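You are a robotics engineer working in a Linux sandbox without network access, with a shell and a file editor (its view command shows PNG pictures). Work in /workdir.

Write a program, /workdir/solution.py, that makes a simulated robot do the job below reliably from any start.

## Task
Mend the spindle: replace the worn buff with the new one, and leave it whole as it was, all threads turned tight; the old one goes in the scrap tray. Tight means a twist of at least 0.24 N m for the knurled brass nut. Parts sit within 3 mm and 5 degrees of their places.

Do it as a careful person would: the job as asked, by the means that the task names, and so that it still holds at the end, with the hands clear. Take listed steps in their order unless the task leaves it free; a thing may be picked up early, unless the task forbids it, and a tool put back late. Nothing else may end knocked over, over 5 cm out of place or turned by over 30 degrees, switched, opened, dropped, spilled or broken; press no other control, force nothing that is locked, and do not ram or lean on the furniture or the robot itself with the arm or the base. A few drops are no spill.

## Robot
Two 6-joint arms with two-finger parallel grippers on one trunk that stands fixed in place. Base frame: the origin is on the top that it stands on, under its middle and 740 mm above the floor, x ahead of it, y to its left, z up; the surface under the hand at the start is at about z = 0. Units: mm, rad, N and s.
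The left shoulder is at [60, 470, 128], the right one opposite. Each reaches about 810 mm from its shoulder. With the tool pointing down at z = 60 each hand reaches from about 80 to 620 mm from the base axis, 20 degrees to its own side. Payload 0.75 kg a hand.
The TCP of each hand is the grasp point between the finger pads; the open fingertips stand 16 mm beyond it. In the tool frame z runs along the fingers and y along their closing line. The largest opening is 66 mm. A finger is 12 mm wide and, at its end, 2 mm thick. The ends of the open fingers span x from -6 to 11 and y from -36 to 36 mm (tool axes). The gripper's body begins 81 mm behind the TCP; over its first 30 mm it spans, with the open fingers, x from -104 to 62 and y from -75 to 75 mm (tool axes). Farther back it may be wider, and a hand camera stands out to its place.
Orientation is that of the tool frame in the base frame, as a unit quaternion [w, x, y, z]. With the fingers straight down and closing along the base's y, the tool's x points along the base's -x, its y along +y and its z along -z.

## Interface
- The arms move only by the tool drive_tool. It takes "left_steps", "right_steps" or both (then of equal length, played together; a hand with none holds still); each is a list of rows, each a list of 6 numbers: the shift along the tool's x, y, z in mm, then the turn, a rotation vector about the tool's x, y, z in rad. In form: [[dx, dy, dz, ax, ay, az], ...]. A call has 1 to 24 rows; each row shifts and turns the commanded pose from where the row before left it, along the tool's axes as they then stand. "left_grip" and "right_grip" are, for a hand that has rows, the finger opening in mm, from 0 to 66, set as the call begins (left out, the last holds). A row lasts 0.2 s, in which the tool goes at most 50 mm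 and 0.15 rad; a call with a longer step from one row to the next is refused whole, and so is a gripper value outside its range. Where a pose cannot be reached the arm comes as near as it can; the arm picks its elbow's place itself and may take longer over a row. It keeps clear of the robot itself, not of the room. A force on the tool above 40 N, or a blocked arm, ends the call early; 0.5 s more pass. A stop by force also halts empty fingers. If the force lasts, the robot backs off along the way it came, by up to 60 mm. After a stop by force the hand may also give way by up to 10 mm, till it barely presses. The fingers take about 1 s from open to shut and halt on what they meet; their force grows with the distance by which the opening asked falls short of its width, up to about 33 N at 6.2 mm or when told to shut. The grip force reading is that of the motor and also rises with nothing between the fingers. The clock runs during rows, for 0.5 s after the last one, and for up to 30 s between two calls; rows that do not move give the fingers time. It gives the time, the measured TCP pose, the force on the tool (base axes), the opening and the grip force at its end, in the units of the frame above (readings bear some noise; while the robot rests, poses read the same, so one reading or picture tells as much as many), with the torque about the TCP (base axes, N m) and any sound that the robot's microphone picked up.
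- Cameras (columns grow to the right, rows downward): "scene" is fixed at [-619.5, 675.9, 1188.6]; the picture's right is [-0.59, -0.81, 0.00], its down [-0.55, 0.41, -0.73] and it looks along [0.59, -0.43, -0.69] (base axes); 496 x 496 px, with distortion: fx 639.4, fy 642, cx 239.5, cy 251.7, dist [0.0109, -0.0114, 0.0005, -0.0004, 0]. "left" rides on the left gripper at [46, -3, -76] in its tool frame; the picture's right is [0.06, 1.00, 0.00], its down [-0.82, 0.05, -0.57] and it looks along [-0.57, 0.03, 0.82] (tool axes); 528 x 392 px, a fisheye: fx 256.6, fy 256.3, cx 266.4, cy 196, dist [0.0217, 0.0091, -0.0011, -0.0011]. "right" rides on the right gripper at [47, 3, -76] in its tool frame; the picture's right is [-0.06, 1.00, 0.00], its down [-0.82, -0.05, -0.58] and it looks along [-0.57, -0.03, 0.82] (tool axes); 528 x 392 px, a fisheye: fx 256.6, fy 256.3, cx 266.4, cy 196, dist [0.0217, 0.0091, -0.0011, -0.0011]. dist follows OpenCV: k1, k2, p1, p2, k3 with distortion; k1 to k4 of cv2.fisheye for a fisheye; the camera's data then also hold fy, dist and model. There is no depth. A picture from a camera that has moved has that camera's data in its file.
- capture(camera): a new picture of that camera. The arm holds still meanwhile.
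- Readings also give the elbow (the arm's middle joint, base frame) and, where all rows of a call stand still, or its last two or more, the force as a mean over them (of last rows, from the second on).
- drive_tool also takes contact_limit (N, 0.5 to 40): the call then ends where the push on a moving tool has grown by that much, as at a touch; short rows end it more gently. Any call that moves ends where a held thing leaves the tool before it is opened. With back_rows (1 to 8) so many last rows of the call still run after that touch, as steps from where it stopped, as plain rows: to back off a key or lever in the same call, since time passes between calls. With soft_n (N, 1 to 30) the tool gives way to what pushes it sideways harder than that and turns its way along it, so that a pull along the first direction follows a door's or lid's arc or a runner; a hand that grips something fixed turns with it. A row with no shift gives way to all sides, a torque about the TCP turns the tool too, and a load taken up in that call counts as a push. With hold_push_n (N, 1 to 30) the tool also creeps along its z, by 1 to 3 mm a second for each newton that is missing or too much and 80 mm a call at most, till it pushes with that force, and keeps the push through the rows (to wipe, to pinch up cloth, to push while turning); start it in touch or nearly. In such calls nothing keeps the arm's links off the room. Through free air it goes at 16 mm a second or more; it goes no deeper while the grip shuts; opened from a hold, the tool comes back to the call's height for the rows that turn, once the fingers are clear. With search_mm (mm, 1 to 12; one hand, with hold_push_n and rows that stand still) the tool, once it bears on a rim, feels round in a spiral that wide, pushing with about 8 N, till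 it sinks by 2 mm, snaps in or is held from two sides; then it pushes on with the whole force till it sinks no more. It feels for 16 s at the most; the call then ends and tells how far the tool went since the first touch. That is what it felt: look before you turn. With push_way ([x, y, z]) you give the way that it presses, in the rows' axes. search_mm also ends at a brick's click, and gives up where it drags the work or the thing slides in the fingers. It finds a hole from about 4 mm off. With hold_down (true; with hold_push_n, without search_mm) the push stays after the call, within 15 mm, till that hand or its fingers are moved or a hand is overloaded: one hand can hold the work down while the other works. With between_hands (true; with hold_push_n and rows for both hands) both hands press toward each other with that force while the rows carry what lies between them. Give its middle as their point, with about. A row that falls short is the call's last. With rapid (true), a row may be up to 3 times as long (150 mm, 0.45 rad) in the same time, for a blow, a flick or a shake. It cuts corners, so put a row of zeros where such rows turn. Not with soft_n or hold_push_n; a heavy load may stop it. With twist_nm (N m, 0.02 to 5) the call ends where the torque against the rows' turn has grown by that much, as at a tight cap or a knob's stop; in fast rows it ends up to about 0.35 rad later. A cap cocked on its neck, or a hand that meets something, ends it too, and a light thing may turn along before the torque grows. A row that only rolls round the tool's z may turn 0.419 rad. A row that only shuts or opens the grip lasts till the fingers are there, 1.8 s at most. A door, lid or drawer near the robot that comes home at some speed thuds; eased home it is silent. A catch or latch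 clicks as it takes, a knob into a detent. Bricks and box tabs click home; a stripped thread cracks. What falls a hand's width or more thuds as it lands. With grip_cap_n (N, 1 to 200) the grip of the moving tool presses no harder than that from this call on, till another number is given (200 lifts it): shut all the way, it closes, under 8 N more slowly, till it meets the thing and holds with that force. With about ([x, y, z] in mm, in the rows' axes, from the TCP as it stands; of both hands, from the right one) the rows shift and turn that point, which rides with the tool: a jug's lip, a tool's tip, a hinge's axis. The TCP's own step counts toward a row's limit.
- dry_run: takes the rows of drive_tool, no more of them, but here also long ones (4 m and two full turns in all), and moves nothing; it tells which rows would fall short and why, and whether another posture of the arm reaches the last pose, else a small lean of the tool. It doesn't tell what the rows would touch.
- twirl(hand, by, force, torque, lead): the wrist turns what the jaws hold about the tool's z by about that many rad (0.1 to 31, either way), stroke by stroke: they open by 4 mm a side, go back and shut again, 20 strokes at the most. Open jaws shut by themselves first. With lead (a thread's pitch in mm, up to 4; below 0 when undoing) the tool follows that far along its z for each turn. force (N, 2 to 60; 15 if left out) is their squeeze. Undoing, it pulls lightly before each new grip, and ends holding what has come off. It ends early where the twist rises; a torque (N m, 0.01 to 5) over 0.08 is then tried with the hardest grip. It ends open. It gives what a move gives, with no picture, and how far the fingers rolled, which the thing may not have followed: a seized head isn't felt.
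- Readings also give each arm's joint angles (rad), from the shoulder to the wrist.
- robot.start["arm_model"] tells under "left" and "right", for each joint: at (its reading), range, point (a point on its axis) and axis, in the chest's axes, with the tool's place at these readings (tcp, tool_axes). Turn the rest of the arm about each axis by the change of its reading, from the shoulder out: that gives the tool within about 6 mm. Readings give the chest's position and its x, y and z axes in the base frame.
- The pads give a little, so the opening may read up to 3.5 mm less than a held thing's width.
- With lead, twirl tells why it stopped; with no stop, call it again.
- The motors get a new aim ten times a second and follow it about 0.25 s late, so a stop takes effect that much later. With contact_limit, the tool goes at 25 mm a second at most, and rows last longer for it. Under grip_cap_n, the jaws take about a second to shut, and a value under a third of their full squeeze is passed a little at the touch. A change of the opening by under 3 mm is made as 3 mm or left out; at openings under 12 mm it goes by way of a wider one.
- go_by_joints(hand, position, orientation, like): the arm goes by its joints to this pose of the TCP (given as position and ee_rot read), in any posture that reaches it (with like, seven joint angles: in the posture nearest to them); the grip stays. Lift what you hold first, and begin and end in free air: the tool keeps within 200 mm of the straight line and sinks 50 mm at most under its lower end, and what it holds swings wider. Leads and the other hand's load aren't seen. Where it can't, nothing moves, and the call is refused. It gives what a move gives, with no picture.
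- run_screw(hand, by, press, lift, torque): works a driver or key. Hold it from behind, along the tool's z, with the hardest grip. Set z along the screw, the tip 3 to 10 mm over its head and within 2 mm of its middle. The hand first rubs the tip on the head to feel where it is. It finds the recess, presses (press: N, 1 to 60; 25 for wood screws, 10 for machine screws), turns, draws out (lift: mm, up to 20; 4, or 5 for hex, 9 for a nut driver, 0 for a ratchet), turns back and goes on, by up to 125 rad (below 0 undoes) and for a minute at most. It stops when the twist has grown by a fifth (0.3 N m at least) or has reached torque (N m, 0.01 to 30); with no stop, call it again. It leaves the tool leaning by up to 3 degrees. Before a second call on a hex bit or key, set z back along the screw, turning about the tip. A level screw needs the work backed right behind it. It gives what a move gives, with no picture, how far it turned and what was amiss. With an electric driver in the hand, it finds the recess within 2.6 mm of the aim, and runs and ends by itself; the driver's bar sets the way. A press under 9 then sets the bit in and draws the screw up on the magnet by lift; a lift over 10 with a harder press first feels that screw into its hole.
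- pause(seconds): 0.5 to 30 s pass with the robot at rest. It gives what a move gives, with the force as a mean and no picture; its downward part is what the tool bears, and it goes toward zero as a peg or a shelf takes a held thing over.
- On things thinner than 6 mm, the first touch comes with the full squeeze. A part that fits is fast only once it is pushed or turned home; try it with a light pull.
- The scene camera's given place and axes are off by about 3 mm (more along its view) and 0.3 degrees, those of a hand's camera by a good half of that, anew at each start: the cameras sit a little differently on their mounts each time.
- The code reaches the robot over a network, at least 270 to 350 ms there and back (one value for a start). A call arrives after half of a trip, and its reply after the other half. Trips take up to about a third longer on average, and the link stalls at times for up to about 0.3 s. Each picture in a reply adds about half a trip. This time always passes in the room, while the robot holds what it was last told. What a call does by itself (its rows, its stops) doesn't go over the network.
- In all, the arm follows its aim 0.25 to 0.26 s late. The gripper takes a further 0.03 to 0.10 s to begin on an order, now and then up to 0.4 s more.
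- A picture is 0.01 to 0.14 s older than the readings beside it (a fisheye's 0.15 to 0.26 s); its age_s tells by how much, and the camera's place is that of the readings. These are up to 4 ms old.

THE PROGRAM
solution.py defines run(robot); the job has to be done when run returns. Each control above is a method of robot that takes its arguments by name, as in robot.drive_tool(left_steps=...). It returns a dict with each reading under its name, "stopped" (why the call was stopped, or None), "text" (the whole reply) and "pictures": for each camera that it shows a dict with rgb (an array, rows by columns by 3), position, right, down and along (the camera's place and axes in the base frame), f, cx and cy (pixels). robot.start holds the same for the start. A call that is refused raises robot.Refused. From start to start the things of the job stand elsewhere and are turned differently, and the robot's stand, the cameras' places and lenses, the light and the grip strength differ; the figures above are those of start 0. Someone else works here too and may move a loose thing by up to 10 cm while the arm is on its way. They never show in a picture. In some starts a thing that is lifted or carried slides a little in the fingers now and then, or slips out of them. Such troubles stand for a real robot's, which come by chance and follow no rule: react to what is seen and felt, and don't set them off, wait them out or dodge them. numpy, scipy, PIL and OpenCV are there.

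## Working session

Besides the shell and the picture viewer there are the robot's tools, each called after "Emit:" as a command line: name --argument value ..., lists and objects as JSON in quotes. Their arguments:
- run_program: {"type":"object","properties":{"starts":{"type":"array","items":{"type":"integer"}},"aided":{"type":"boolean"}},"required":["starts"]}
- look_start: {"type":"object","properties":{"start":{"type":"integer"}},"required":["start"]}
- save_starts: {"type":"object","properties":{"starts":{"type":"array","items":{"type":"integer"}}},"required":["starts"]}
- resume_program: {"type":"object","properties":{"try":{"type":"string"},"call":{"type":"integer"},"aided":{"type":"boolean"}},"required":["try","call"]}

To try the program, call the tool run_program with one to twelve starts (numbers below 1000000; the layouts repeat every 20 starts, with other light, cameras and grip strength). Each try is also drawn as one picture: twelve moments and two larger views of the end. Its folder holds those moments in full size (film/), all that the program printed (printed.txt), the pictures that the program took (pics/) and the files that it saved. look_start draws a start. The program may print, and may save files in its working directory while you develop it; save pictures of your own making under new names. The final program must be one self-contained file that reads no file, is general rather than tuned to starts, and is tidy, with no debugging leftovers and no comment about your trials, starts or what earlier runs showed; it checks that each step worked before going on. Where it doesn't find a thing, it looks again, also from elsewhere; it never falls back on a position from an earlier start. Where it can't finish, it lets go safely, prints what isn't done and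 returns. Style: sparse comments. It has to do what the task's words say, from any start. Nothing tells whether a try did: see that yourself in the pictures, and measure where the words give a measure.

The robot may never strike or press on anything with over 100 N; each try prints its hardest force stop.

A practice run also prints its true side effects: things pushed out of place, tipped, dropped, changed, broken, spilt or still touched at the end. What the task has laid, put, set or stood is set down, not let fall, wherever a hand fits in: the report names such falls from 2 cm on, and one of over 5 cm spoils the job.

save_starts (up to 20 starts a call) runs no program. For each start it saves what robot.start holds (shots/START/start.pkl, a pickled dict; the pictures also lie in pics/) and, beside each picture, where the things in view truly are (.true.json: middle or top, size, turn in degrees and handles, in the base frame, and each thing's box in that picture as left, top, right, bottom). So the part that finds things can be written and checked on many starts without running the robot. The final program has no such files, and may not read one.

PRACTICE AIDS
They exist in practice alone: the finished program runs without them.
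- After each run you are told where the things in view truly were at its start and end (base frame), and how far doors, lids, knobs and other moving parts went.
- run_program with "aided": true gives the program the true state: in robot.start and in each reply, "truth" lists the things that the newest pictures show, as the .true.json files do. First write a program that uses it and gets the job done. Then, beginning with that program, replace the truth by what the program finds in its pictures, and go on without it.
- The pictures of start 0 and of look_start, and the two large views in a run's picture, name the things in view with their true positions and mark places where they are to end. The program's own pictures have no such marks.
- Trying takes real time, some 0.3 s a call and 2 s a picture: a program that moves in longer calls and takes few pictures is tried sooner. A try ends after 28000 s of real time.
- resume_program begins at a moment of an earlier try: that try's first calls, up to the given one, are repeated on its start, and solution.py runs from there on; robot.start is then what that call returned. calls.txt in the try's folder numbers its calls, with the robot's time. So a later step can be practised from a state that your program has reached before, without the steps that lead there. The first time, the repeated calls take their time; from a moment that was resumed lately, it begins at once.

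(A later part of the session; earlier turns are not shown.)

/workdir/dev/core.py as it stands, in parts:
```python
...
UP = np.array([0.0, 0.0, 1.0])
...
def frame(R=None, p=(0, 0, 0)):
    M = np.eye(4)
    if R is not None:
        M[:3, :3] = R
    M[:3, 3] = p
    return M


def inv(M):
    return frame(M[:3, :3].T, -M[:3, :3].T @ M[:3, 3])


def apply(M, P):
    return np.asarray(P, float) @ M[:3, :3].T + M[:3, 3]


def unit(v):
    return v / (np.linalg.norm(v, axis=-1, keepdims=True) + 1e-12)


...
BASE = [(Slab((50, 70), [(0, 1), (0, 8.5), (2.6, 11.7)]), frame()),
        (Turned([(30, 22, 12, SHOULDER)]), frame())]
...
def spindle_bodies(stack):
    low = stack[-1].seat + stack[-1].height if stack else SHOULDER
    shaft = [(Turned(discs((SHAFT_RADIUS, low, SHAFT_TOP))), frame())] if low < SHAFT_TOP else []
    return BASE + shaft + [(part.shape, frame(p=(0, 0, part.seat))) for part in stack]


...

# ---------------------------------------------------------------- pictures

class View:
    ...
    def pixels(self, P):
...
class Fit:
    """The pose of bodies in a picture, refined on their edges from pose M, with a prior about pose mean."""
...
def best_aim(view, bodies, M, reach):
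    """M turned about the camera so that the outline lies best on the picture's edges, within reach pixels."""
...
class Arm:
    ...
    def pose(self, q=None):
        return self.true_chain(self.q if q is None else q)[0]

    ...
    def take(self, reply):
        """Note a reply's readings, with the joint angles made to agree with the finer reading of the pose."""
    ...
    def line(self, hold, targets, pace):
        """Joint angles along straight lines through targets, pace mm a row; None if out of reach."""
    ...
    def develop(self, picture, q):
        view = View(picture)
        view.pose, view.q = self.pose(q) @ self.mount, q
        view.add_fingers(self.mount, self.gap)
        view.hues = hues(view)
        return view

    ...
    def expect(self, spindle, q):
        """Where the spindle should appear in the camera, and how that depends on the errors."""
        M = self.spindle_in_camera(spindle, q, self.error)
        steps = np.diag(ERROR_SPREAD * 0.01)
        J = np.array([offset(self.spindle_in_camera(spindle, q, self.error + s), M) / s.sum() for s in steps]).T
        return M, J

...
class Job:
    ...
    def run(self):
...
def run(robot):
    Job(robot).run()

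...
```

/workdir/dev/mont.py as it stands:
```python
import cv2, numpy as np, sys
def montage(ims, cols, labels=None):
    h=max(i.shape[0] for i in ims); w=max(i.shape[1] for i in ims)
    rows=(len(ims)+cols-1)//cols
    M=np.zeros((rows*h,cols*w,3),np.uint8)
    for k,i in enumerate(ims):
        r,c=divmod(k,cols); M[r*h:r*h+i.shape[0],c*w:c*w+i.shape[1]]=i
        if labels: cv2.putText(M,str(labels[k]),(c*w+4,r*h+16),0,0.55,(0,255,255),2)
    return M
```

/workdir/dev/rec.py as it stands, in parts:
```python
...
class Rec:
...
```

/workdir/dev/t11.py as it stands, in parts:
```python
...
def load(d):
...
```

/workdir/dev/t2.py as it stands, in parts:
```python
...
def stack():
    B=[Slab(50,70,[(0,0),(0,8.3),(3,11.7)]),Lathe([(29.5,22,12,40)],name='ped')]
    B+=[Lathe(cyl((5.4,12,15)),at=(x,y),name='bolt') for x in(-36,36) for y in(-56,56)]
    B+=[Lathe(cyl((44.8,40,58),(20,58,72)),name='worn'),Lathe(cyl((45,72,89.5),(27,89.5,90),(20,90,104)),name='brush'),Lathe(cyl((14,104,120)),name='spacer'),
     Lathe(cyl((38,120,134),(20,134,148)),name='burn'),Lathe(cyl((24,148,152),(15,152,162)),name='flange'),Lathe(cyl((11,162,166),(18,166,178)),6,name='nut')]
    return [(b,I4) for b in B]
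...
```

```bash
cd /workdir && cut -c1-170 runs/012_start3/trace.txt
```

```text
[7 12s] mount [0.99, 0.93, 1.0, 1.0] [ 3.15  3.71 -1.95] [0.02 0.06 0.16]
[14 26s] mount [0.99, 0.99, 1.0, 1.0] [ 0.7  -1.35  1.09] [0.07 0.11 0.14]
[14 26s] confirm new buff 0.94/308 wood 1.00 [-0.4  -1.16  7.23] z 7.2 tilt 1.0
[14 26s] survey [246.65  91.69  -0.  ] [156.19 316.91   7.23] [array([ 271.06, -240.86,    0.  ]), None, None]
[16 33s] sight 0.88/1080 [ 0.74 -0.34  0.71] q45 [0.03 1.54] 0
[18 37s] sight 0.80/1333 [ 0.1   0.69 -0.28] q45 [-0.01  0.51] 0
[20 40s] sight 0.89/972 [-0.25  0.7   0.23] q45 [0.03 1.12] 0
[23 46s] confirm new buff 0.84/293 wood 1.00 [-1.08  2.37 -5.62] z 1.6 tilt 1.1
[25 49s] confirm new buff 0.79/269 wood 1.00 [ 0.1  -0.39 -0.86] z 0.8 tilt 1.0
[26 52s] at [ 0.07  0.37 -0.48] tilt 0.0 gap 62.0 Fz -1.0 Mz -0.05 q6 0.00
[29 56s] held new buff 0.79/216 [-0.25  0.33 -0.14] [-0.  1.  0.] gap 36.7
[29 56s] spot [115. 175.   0.] room 16
[32 64s] held new buff 0.72/239 [-0.33 -0.09  0.24] [-0.37  0.8   0.01] gap 36.3
[33 68s] lowered [-0.18  0.09  0.28] tilt 0.2 gap 36.3 Fz 19.5 Mz -0.11 q6 -0.00
[37 73s] confirm new buff 0.71/320 wood 1.00 [0.15 1.17 0.62] z 0.9 tilt 1.1
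[37 73s] == nut park
[41 80s] sight 0.89/642 [0.04 0.55 0.05] q45 [0.03 1.56] 0
[44 86s] nut 0.87 [ -0.78  -0.39 161.6 ] hand [ 0.24 -1.76 -1.53] exp 162.0
[46 93s] stroke [ -0.67  -0.48 163.46] tilt 0.4 gap 35.2 Fz 4.9 Mz -0.07 q6 2.81
[48 97s] nut 0.84 [ -0.71  -0.06 163.37] hand [ 1.46 -1.62 -0.9 ] exp 162.9
[51 106s] stroke [ -0.48  -0.21 163.03] tilt 0.6 gap 35.2 Fz 2.9 Mz -0.05 q6 2.81
[53 110s] nut 0.88 [ -0.64  -0.25 164.81] hand [ 1.91  0.7  -1.82] exp 164.7
[56 118s] stroke [ -0.44  -0.56 165.08] tilt 0.3 gap 35.0 Fz 2.1 Mz -0.08 q6 2.82
[58 122s] nut 0.91 [ -0.86   0.13 166.38] hand [ 1.18 -0.31 -1.4 ] exp 166.1
[61 131s] stroke [ -0.51  -1.74 166.49] tilt 0.4 gap 32.8 Fz 0.8 Mz -0.03 q6 2.82
[63 135s] nut 0.88 [ -0.77  -0.65 167.81] hand [ 0.83  0.05 -1.22] exp 167.7
[65 142s] stroke [ -0.63  -0.16 169.69] tilt 0.3 gap 32.6 Fz 4.4 Mz -0.09 q6 2.82
[66 144s]   pulled [ -0.69  -0.01 169.78] tilt 0.5 gap 32.6 Fz -9.9 Mz 0.07 q6 2.83
[69 149s] nut 0.92 [ -0.66  -0.37 169.45] hand [ 0.62  0.52 -0.06] exp 169.1
[70 154s] stroke [ -0.47  -0.84 170.27] tilt 0.6 gap 32.8 Fz 1.9 Mz -0.09 q6 2.78
[71 156s]   pulled [ -0.42  -0.69 170.37] tilt 1.0 gap 32.6 Fz -10.9 Mz 0.02 q6 2.79
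[74 161s] nut 0.90 [ -0.67  -0.28 171.01] hand [ 0.76 -0.45 -0.63] exp 170.8
[75 166s] stroke [ -0.72  -1.9  170.98] tilt 0.8 gap 32.8 Fz 2.7 Mz -0.07 q6 2.79
[79 173s] held nut 0.85/95 [-2.51 -0.04 -1.46] [ 1.2 -1.7 -0. ] gap 32.8
[79 173s] spot [100.  50.   0.] room 12
[81 178s] held nut 0.89/94 [ 0.07 -0.04 -0.01] [0.12 0.42 0.01] gap 32.8
[82 181s] lowered [ 0.22 -0.67 -0.88] tilt 0.0 gap 32.8 Fz 8.3 Mz -0.05 q6 0.00
[86 186s] confirm nut 0.94/122 wood 1.00 [-0.32  0.88  0.14] z -0.7 tilt 0.2
[86 186s] == flange park
[90 194s] sight 0.88/535 [ 0.1  -0.17  0.5 ] q45 [0.03 1.12] 0
[92 196s] sight 0.89/583 [0.14 0.14 0.28] q45 [0.03 1.06] 0
[94 201s] at [0.25 0.02 0.3 ] tilt 0.2 gap 51.7 Fz 0.1 Mz 0.0 q6 0.00
[96 206s] lifted [ -1.23   0.66 187.19] tilt 0.4 gap 27.3 Fz -0.9 Mz -0.03 q6 -0.00
[97 206s] held flange 0.92/151 [-0.2  -0.03  0.2 ] [ 0.26  0.14 -0.09] gap 27.3
[97 206s] spot [235. 245.   0.] room 6
[99 211s] held flange 0.90/151 [ 0.05 -0.   -0.07] [-0.07  0.13  0.02] gap 27.3
[100 214s] lowered [ 3.26 -2.81 -0.21] tilt 1.0 gap 27.3 Fz 4.3 Mz 0.06 q6 0.01
[104 219s] confirm flange 0.86/220 wood 1.00 [-0.99  0.04  0.32] z 0.1 tilt 0.1
[104 219s] == burnisher park
[108 227s] sight 0.87/491 [-0.03 -0.41  0.11] q45 [0.03 1.15] 0
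[110 230s] sight 0.89/542 [ 0.39  0.62 -0.22] q45 [0.02 1.  ] 0
[112 234s] at [-0.63  0.03 -0.05] tilt 0.4 gap 62.3 Fz -0.7 Mz -0.03 q6 0.00
[114 238s]   # drive_tool stopped in row 6 (left hand): the force on the tool passed its limit at 52 N (the readings are from after the  ['stopped in row 6 (left hand): t
[114 238s] lifted [ -1.11   1.01 121.66] tilt 2.5 gap 33.4 Fz 5.0 Mz -0.04 q6 -0.00
[115 238s] held burnisher 0.52/237 [-2.21  0.16  7.34] [-0.24 -0.41  0.09] gap 33.4
[115 238s] FAILED )
         ~~^^^^^^^
  File "/workdir/dev/core.py", line 1189, in run
    Job(robot).run()
    ~~~~~~~~~~~~~~^^
  File "/workdir/dev/core.py", line 851, in run
    self.bring(near, part, self.park)
    ~~~~~~~~~~^^^^^^^^^^^^^^^^^^^^^^^
  File "/workdir/dev/core.py", line 864, in bring
    self.draw_off(arm, part)
    ~~~~~~~~~~~~~^^^^^^^^^^^
  File "/workdir/dev/core.py", line 1107, in draw_off
    raise Trouble(f"the {part.name} does not come off")
core.Trouble: the burnisher does not come off
```

```bash
cd /workdir && cut -c1-150 runs/012_start6/trace.txt | grep -v '^ ' | tail -n +8; echo; cut -c1-150 runs/012_start17/trace.txt | grep -v '^ '| tail -n +16 | head -40; cat dev/show.py; ls runs/012_start3/ov | tail -5; tail -6 runs/012_start3/calls.txt | cut -c1-300
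```

```text
[20 40s] == nut park
[23 45s] sight 0.89/642 [ 0.3   0.01 -0.02] q45 [-0.02  1.71] 0
[26 51s] nut 0.84 [  0.21   0.39 161.88] hand [ 2.38 -2.03 -3.86] exp 162.0
[29 60s] stroke [  1.19  -4.44 155.88] tilt 0.6 gap 32.6 Fz -0.2 Mz -0.08 q6 2.80
[31 64s] nut 0.83 [ -0.33   0.21 163.19] hand [-0.77 -0.86 -8.47] exp 163.2
[34 73s] stroke [ -0.27   1.11 159.05] tilt 0.3 gap 32.6 Fz 1.1 Mz -0.05 q6 2.81
[36 77s] nut 0.85 [ -0.26   0.16 164.44] hand [ 0.41  0.33 -5.18] exp 164.5
[39 86s] stroke [  0.04   0.23 162.47] tilt 0.1 gap 32.6 Fz -0.4 Mz -0.06 q6 2.82
[41 90s] nut 0.85 [ -0.1    0.04 166.23] hand [ 0.81  0.55 -3.56] exp 165.8
[44 99s] stroke [  0.23  -0.84 165.6 ] tilt 0.4 gap 32.6 Fz 1.8 Mz -0.11 q6 2.82
[46 103s] nut 0.89 [ -0.04   0.17 167.82] hand [ 0.61 -0.92 -2.7 ] exp 167.6
[49 112s] stroke [  0.23   0.48 168.61] tilt 0.4 gap 32.6 Fz 1.7 Mz -0.07 q6 2.81
[50 114s]   pulled [  0.05   0.63 168.71] tilt 0.7 gap 32.6 Fz -2.6 Mz 0.08 q6 2.81
[53 119s] nut 0.86 [ -0.06   0.18 169.09] hand [1.12 0.52 0.65] exp 169.2
[55 126s] stroke [  0.15  -0.62 170.7 ] tilt 0.3 gap 32.6 Fz 3.7 Mz -0.08 q6 2.80
[56 128s]   pulled [  0.12  -0.45 170.79] tilt 1.2 gap 32.6 Fz -3.1 Mz -0.04 q6 2.81
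[59 134s] nut 0.95 [ -0.02   0.03 170.95] hand [ 0.36 -0.89 -0.26] exp 170.4
[62 143s] stroke [  0.23  -0.98 172.23] tilt 0.7 gap 32.6 Fz 0.3 Mz -0.05 q6 2.80
[63 145s]   pulled [ -0.31  -0.59 175.79] tilt 0.1 gap 32.6 Fz -1.6 Mz 0.02 q6 2.80
[66 150s] nut 0.89 [ -0.11   0.15 172.13] hand [-0.13 -0.47  4.38] exp 172.3
[69 159s] stroke [  0.39  -0.43 171.92] tilt 0.4 gap 32.6 Fz 1.4 Mz -0.05 q6 2.80
[70 161s]   pulled [ -0.3    0.35 175.58] tilt 0.1 gap 32.6 Fz -1.9 Mz 0.01 q6 2.81
[73 166s] nut 0.89 [  0.21   0.07 172.35] hand [0.24 1.28 2.62] exp 173.5
[76 175s] stroke [  0.57  -0.1  175.22] tilt 0.5 gap 32.6 Fz 3.1 Mz -0.05 q6 2.80
[77 177s]   pulled [  0.36  -0.64 179.39] tilt 0.1 gap 32.6 Fz 1.0 Mz 0.0 q6 2.80
[80 182s] nut 0.16 [  0.     0.   173.69] hand [0.78 0.28 6.87] exp 173.7
[82 189s] stroke [  0.37  -0.45 174.5 ] tilt 0.3 gap 32.6 Fz 0.1 Mz -0.05 q6 2.80
[83 191s]   pulled [  0.06  -0.39 178.07] tilt 0.2 gap 32.6 Fz -1.5 Mz 0.0 q6 2.81
[86 197s] nut 0.93 [ -0.63  -0.02 172.05] hand [ 1.79 -0.82  8.04] exp 175.0
[88 203s] stroke [  0.45  -0.43 174.72] tilt 0.7 gap 32.6 Fz -0.8 Mz -0.05 q6 2.81
[89 206s]   pulled [  0.35  -0.96 178.69] tilt 0.2 gap 32.6 Fz -1.4 Mz 0.03 q6 2.81
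[92 212s] nut 0.92 [  0.62   0.17 171.9 ] hand [ 1.02 -1.05  6.41] exp 173.4
[95 219s]   # drive_tool stopped in row 7 (left hand): the held thing left the tool; the commanded pose is now the measured one ['stopped in row 7 (le
[95 219s] stroke [ 20.43  17.84 172.71] tilt 1.3 gap 0.0 Fz 0.5 Mz 0.02 q6 -0.70
[97 223s] FAILED core.py", line 656, in send
core.Slipped: the nut slipped out of the fingers


[37 76s] confirm new buff 0.63/340 wood 1.00 [-0.65  0.28  1.45] z 0.6 tilt 0.6
[41 89s] sight 0.90/1092 [ 0.64 -2.58  1.75] q45 [-0.03  1.5 ] 0
[43 92s] sight 0.81/1368 [ 0.37 -2.37  2.11] q45 [0.   0.46] 0
[45 96s] sight 0.89/963 [-0.46  0.27 -0.16] q45 [-0.03  1.1 ] 0
[45 96s] == nut park
[48 100s] sight 0.83/588 [-0.57 -0.41  0.4 ] q45 [-0.02  1.63] 0
[51 106s] nut 0.84 [ -0.04  -0.01 161.83] hand [ 0.88  1.66 -8.14] exp 162.0
[54 114s] stroke [  1.84   1.06 155.81] tilt 0.7 gap 33.0 Fz 0.2 Mz -0.13 q6 -2.79
[56 116s] nut 0.81 [  0.12  -0.1  163.2 ] hand [ 1.22  1.33 -7.37] exp 163.2
[59 121s]   # drive_tool None ['right hand out of reach, approached as far as the arm can: row 2 (row 2: joint 6 at its end (1 is at the shoulder); sh
[59 121s] stroke [  0.82   0.66 156.24] tilt 0.5 gap 32.8 Fz -0.5 Mz -0.11 q6 -3.05
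[60 123s]   # drive_tool None ['right hand out of reach, approached as far as the arm can: row 2 (row 2: joint 6 at its end (1 is at the shoulder); sh
[61 123s] nut 0.82 [ -0.    -0.09 163.27] hand [ 0.49  0.89 -6.94] exp 164.5
[64 129s]   # drive_tool None ['right hand out of reach, approached as far as the arm can: row 2 (row 2: joint 6 at its end (1 is at the shoulder); sh
[64 129s] stroke [ -0.    -0.42 162.79] tilt 0.5 gap 32.8 Fz 0.5 Mz -0.12 q6 -3.05
[65 130s]   # drive_tool None ['right hand out of reach, approached as far as the arm can: row 2 (row 2: joint 6 at its end (1 is at the shoulder); sh
[66 130s] nut 0.87 [  0.15   0.   163.45] hand [-1.8   0.48 -0.66] exp 164.6
[69 136s]   # drive_tool None ['right hand out of reach, approached as far as the arm can: row 2 (row 2: joint 6 at its end (1 is at the shoulder); sh
[69 136s] stroke [ -0.04  -0.45 164.01] tilt 0.1 gap 32.8 Fz 2.3 Mz -0.1 q6 -3.05
[70 138s]   # drive_tool None ['right hand out of reach, approached as far as the arm can: row 2 (row 2: joint 6 at its end (1 is at the shoulder); sh
[71 138s] nut 0.87 [  0.2   -0.06 163.34] hand [-0.84  0.59  0.53] exp 164.8
[72 140s]   # drive_tool None ['right hand out of reach, approached as far as the arm can: row 2 (row 2: joint 6 at its end (1 is at the shoulder); sh
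[72 140s] stroke [ -0.46  -1.19 163.91] tilt 0.5 gap 32.8 Fz 0.3 Mz -0.1 q6 -3.06
[73 142s]   # drive_tool None ['right hand out of reach, approached as far as the arm can: row 2 (row 2: joint 6 at its end (1 is at the shoulder); sh
[74 142s] nut 0.88 [  0.13   0.07 163.59] hand [-2.37  0.89  0.68] exp 164.7
[77 147s]   # drive_tool None ['right hand out of reach, approached as far as the arm can: row 2 (row 2: joint 6 at its end (1 is at the shoulder); sh
[77 147s] stroke [  0.24   0.49 163.99] tilt 0.2 gap 32.6 Fz 0.2 Mz -0.1 q6 -3.05
[78 149s]   # drive_tool None ['right hand out of reach, approached as far as the arm can: row 2 (row 2: joint 6 at its end (1 is at the shoulder); sh
[79 149s] nut 0.86 [  0.19  -0.1  163.53] hand [-1.61  1.7   0.66] exp 164.9
[81 153s]   # drive_tool None ['right hand out of reach, approached as far as the arm can: row 2 (row 2: joint 6 at its end (1 is at the shoulder); sh
[81 153s] stroke [ -0.58  -0.71 162.63] tilt 0.3 gap 32.8 Fz 2.6 Mz -0.09 q6 -3.05
[82 154s]   # drive_tool None ['right hand out of reach, approached as far as the arm can: row 2 (row 2: joint 6 at its end (1 is at the shoulder); sh
[83 154s] nut 0.87 [  0.02  -0.06 163.61] hand [-1.78  1.17 -0.82] exp 164.9
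[86 160s]   # drive_tool None ['right hand out of reach, approached as far as the arm can: row 2 (row 2: joint 6 at its end (1 is at the shoulder); sh
[86 160s] stroke [ -0.38  -0.42 163.33] tilt 0.2 gap 32.8 Fz -1.0 Mz -0.09 q6 -3.05
[87 162s]   # drive_tool None ['right hand out of reach, approached as far as the arm can: row 2 (row 2: joint 6 at its end (1 is at the shoulder); sh
[88 162s] nut 0.86 [  0.09  -0.22 163.34] hand [-1.62 -0.57  0.22] exp 164.9
[91 167s]   # drive_tool None ['right hand out of reach, approached as far as the arm can: row 2 (row 2: joint 6 at its end (1 is at the shoulder); sh
[91 167s] stroke [ -0.16  -0.7  163.38] tilt 0.9 gap 32.8 Fz 1.2 Mz -0.03 q6 -3.05
[92 169s]   # drive_tool None ['right hand out of reach, approached as far as the arm can: row 2 (row 2: joint 6 at its end (1 is at the shoulder); sh
import sys,glob,cv2,os
sys.path.insert(0,os.path.dirname(__file__))
from mont import montage
# show.py rundir out cols scale names...
d,out,cols,sc=sys.argv[1],sys.argv[2],int(sys.argv[3]),float(sys.argv[4])
fs=[]
for n in sys.argv[5:]:
    fs+=sorted(glob.glob(f'{d}/pics/{n}*.png'))
ims=[cv2.resize(cv2.imread(f),None,fx=sc,fy=sc,interpolation=cv2.INTER_CUBIC if sc>1 else cv2.INTER_AREA) for f in fs]
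cv2.imwrite(out,montage(ims,cols,[os.path.basename(f)[:-4] for f in fs]))
0099_h.jpg
0104_t.jpg
0108_s.jpg
0110_s.jpg
0115_h.jpg
111 232.6 s drive_tool
112 234.5 s drive_tool
113 236.0 s drive_tool
114 237.9 s drive_tool
115 238.3 s capture
116 239.0 s capture
```

```bash
cd /workdir && ls runs/012_start3/pics | tail -8; python3 - <<'E'
import sys,glob,cv2; sys.path.insert(0,'dev')
from mont import montage
fs=sorted(glob.glob('runs/012_start3/pics/*left.png'))[-3:]
ims=[cv2.resize(cv2.imread(f),None,fx=1.6,fy=1.6,interpolation=cv2.INTER_CUBIC) for f in fs]+[cv2.imread('runs/012_start3/ov/0115_h.jpg')]
cv2.imwrite('view/a.png',montage(ims,2,fs+['ov']))
import pickle
s,c=pickle.load(open('runs/012_start3/calls.pkl','rb'))
for i in (111,112,113): print(i+1,c[i][2]['text'][:900],'\n')
E
```

```text
136_left.json
136_left.png
138_left.json
138_left.png
144_left.json
144_left.png
145_scene.json
145_scene.png
112 clock: 234.5
left_position: [259.7, 101.5, 154.9]
left_ee_rot: [0.14, 0.491, 0.854, -0.099]
left_wrist_force: [-0.1, 0.9, -0.7]
left_moment: [0.05, 0.06, -0.03]
left_finger_gap: 62.3
left_gripper_force: 0.0
left_joint angles: [1.063, 0.016, 0.0, 1.84, 0.031, 0.942, 0.003]
left_elbow: [91.0, 414.0, 426.8]
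right_position: [292.0, -408.3, 328.1]
right_ee_rot: [0.0, -0.132, 0.991, -0.001]
right_wrist_force: [0.0, -0.2, 0.0]
right_moment: [-0.02, -0.02, 0.02]
right_finger_gap: 66.0
right_gripper_force: 0.1
right_joint angles: [0.262, -0.339, 0.0, 1.581, -0.002, 1.901, -0.005]
right_elbow: [18.0, -481.0, 431.0]
left joints allow a turn about the tool's z of: [2.967, -2.967]
chest position: [0.1, 0.0, 128.2]
chest axes: [[1.0, 0.0, 0.0], [0.0, 1.0, 0.0], [0.0, 0.0, 1.0]] 

113 clock: 236.0
left_position: [259.3, 100.3, 155.2]
left_ee_rot: [0.141, 0.491, 0.854, -0.101]
left_wrist_force: [1.2, -1.0, 0.7]
left_mean force: [-0.31, -0.19, 0.08]
left_moment: [0.13, -0.02, 0.06]
left_finger_gap: 33.7
left_gripper_force: 33.1
left_joint angles: [1.065, 0.016, 0.0, 1.84, 0.031, 0.939, 0.005]
left_elbow: [91.0, 414.0, 426.8]
right_position: [292.0, -408.3, 328.1]
right_ee_rot: [0.0, -0.132, 0.991, -0.001]
right_wrist_force: [1.2, -0.4, -0.2]
right_mean force: [-0.13, 0.02, 0.43]
right_moment: [-0.01, 0.04, -0.01]
right_finger_gap: 66.0
right_gripper_force: 0.1
right_joint angles: [0.262, -0.339, 0.0, 1.581, -0.002, 1.901, -0.005]
right_elbow: [18.0, -481.0, 431.0]
left joints allow a turn about the tool's z of: [2.967, -2.967]
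chest position: [0.1, 0.0, 128.2]
chest axes: [[1.0, 0.0, 0.0], [0.0, 1.0, 0.0], [0.0, 0.0, 1.0]] 

114 clock: 237.9
left_position: [259.2, 100.3, 156.8]
left_ee_rot: [0.123, 0.496, 0.855, -0.09]
left_wrist_force: [-0.4, 0.0, 5.0]
left_moment: [0.31, 0.3, -0.04]
left_finger_gap: 33.4
left_gripper_force: 32.7
left_joint angles: [1.063, 0.037, 0.0, 1.798, 0.033, 1.002, -0.003]
left_elbow: [93.9, 408.2, 426.0]
right_position: [292.0, -408.2, 328.1]
right_ee_rot: [0.0, -0.132, 0.991, -0.001]
right_wrist_force: [0.5, -0.7, -1.0]
right_moment: [-0.01, 0.01, 0.0]
right_finger_gap: 66.0
right_gripper_force: 0.1
right_joint angles: [0.262, -0.339, 0.0, 1.581, -0.002, 1.901, -0.005]
right_elbow: [18.0, -481.0, 431.0]
left joints allow a turn about the tool's z of: [2.967, -2.967]
chest position: [0.1, 0.0, 128.2]
chest axes: [[1.0, 0.0001, 0.0], [-0.0001, 1.0, 0.0], [0.0, 0.0, 1.0]]
stops so far: 1, the hardest at 52 N
stopped in row 6 (left hand): the force on the tool passed its limit at 52 N (the 
```

View /workdir/view/a.png

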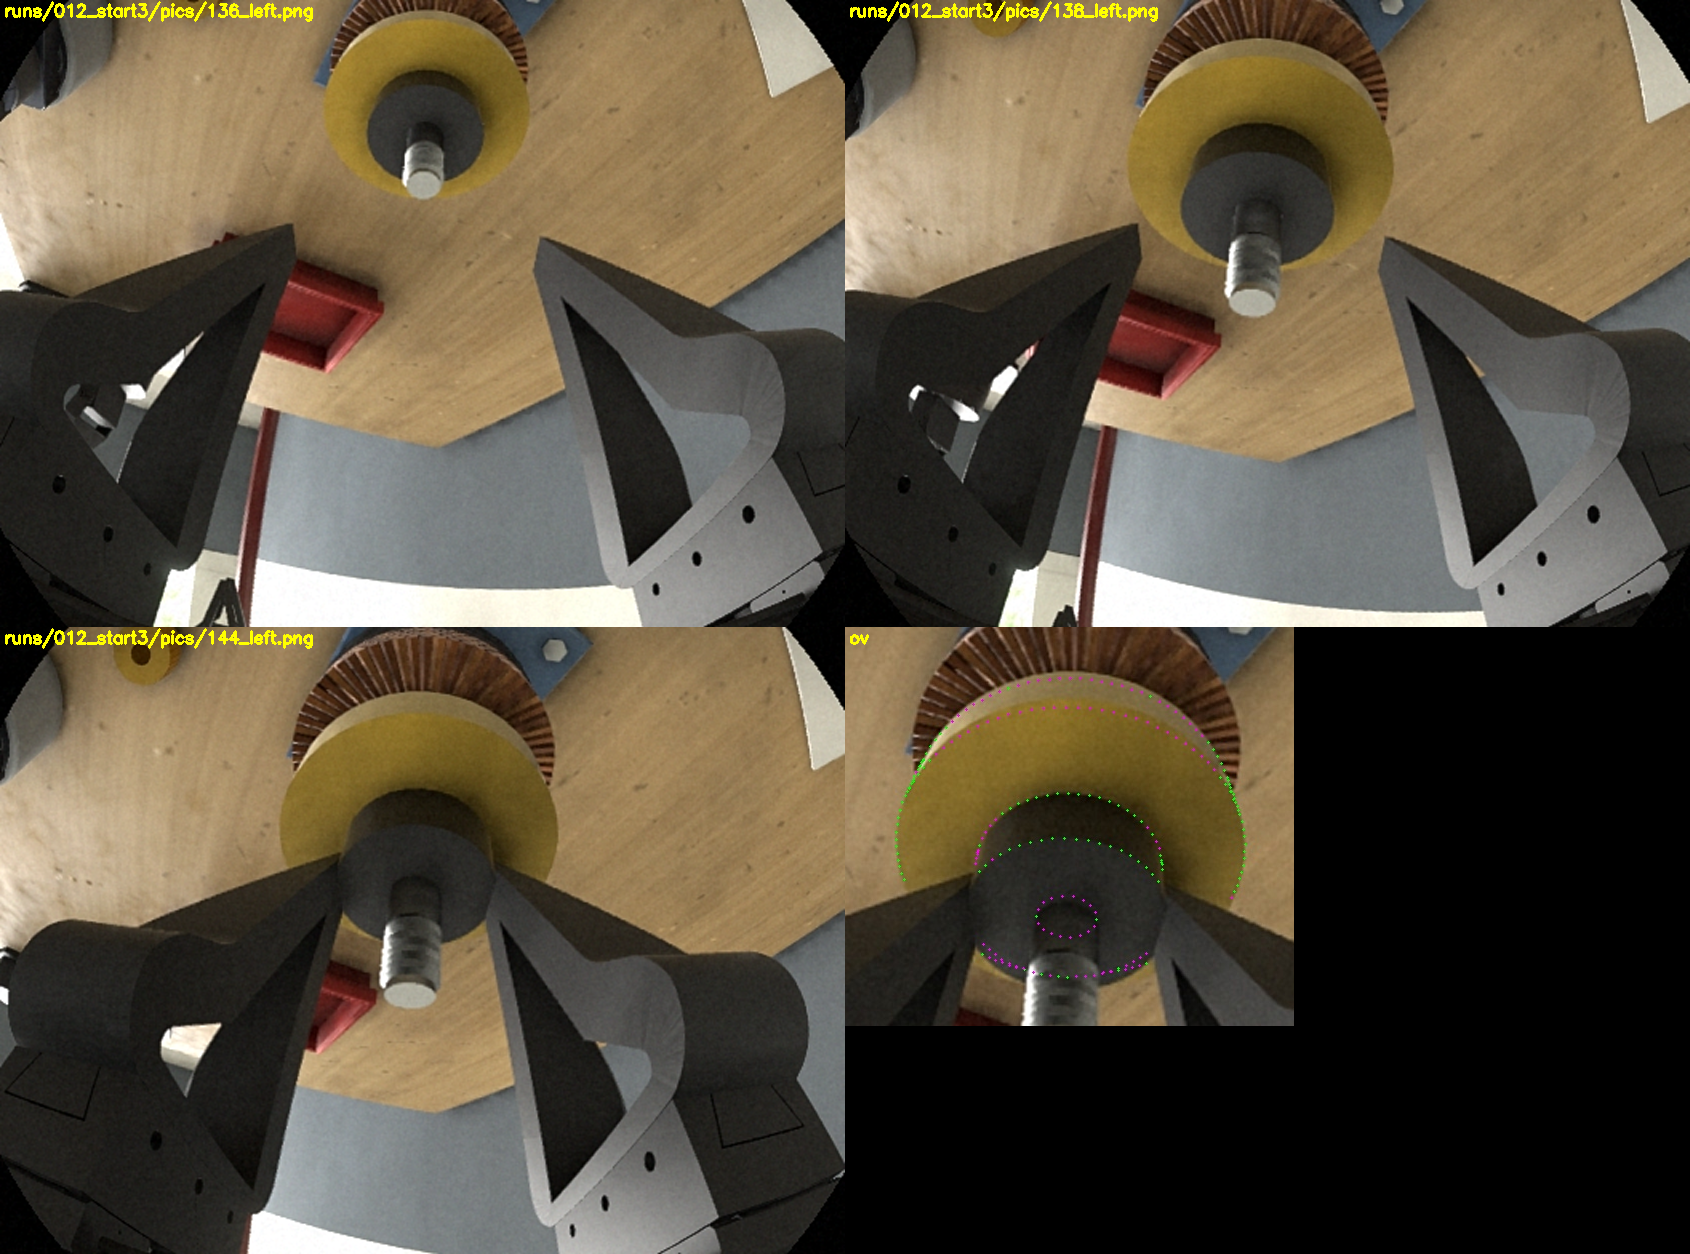

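```bash
cd /workdir && cat > dev/rp.py <<'E'
"""replay a recorded run offline up to call N, keeping the Job"""
import sys,os,pickle; sys.path.insert(0,'/workdir/dev')
import core, rec; from core import *
class Stop(Exception): pass
def replay(name,n=10**6,hook=None):
    os.makedirs('/tmp/w',exist_ok=True); os.chdir('/tmp/w')
    class R:
        start=None
        class Refused(Exception): pass
        def __getattr__(s,k): raise Stop()
    r=rec.Rec(R(),(name,n)); j=Job(r)
    if hook: hook(j)
    try: j.run()
    except (Stop,Trouble,AssertionError) as e: print('ended',repr(e),len(r.calls))
    return j,r
E
cat > dev/t14.py <<'E'
from rp import *
from mont import montage
j,r=replay('012_start3',115); a=j.left
j.stack.append(j.parts[3]) if j.parts[3] not in j.stack else 0
ims=[]
for n,qn in ((108,107),(110,109),(115,114)):
    a.take(r.calls[qn-1][2]); v=a.develop(r.calls[n-1][2]['pictures']['left'],a.q)
    M,J=a.expect(j.spindle,a.q); b=spindle_bodies(j.stack)[:-5]+spindle_bodies(j.stack)[-4:]
    b=BASE+[(p.shape,frame(p=(0,0,p.seat))) for p in j.stack]
    f=Fit(v,b,best_aim(v,b,M,20),(5,5,5,.05,.05,.05))
    S=v.pose@f.pose; print(n,f.support,apply(S,UP*140)-j.foot,np.degrees(S[:2,2]), 'pad in spindle',apply(inv(S)@a.pose(),np.array([[3.5,0,8],[9.3,0,16.5]])))
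    # rectify onto the plane through the axis that faces the camera
    eye=inv(f.pose)[:3,3]; side=unit(np.cross(UP,eye)); u,z=np.meshgrid(np.arange(-12,12,.05),np.arange(184,138,-.05))
    uv=v.pixels(apply(f.pose,u[...,None]*side+z[...,None]*UP)).astype(np.float32)
    im=cv2.remap(v.rgb[...,::-1].copy(),uv,None,cv2.INTER_CUBIC); im=(255*(im/255.)**.6).astype(np.uint8)
    for k in (-6,-5,5,6):
        for zz in range(0,920,20): cv2.circle(im,(int((k+12)*20),zz),1,(0,255,0),-1)
    for zz in range(140,184,4): cv2.putText(im,str(zz),(0,int((184-zz)*20)+4),0,.4,(0,255,255)); cv2.line(im,(30,int((184-zz)*20)),(60,int((184-zz)*20)),(0,255,255))
    print('eye',eye); ims.append(im)
cv2.imwrite('/workdir/view/a.png',montage(ims,3,['']*3))
E
cd dev && python3 t14.py
```

```text
ended Trouble('the burnisher does not come off') 115
108 0.8863978981971741 [ -0.31  -0.57 140.22] [ 0.1  -0.35] pad in spindle [[ -1.83   1.67 208.09]
 [ -3.08   3.9  198.12]]
eye [-35.49  64.22 272.85]
110 0.8994083404541016 [  0.21   0.38 139.8 ] [-0.28 -0.44] pad in spindle [[  1.26   0.96 163.99]
 [  0.04   3.16 154.02]]
eye [-32.14  63.99 228.42]
115 0.6384340524673462 [  0.37  -0.27 140.43] [0.44 0.05] pad in spindle [[ -0.89   0.35 147.16]
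 [ -2.27   2.95 137.31]]
eye [-33.81  60.38 214.64]
```

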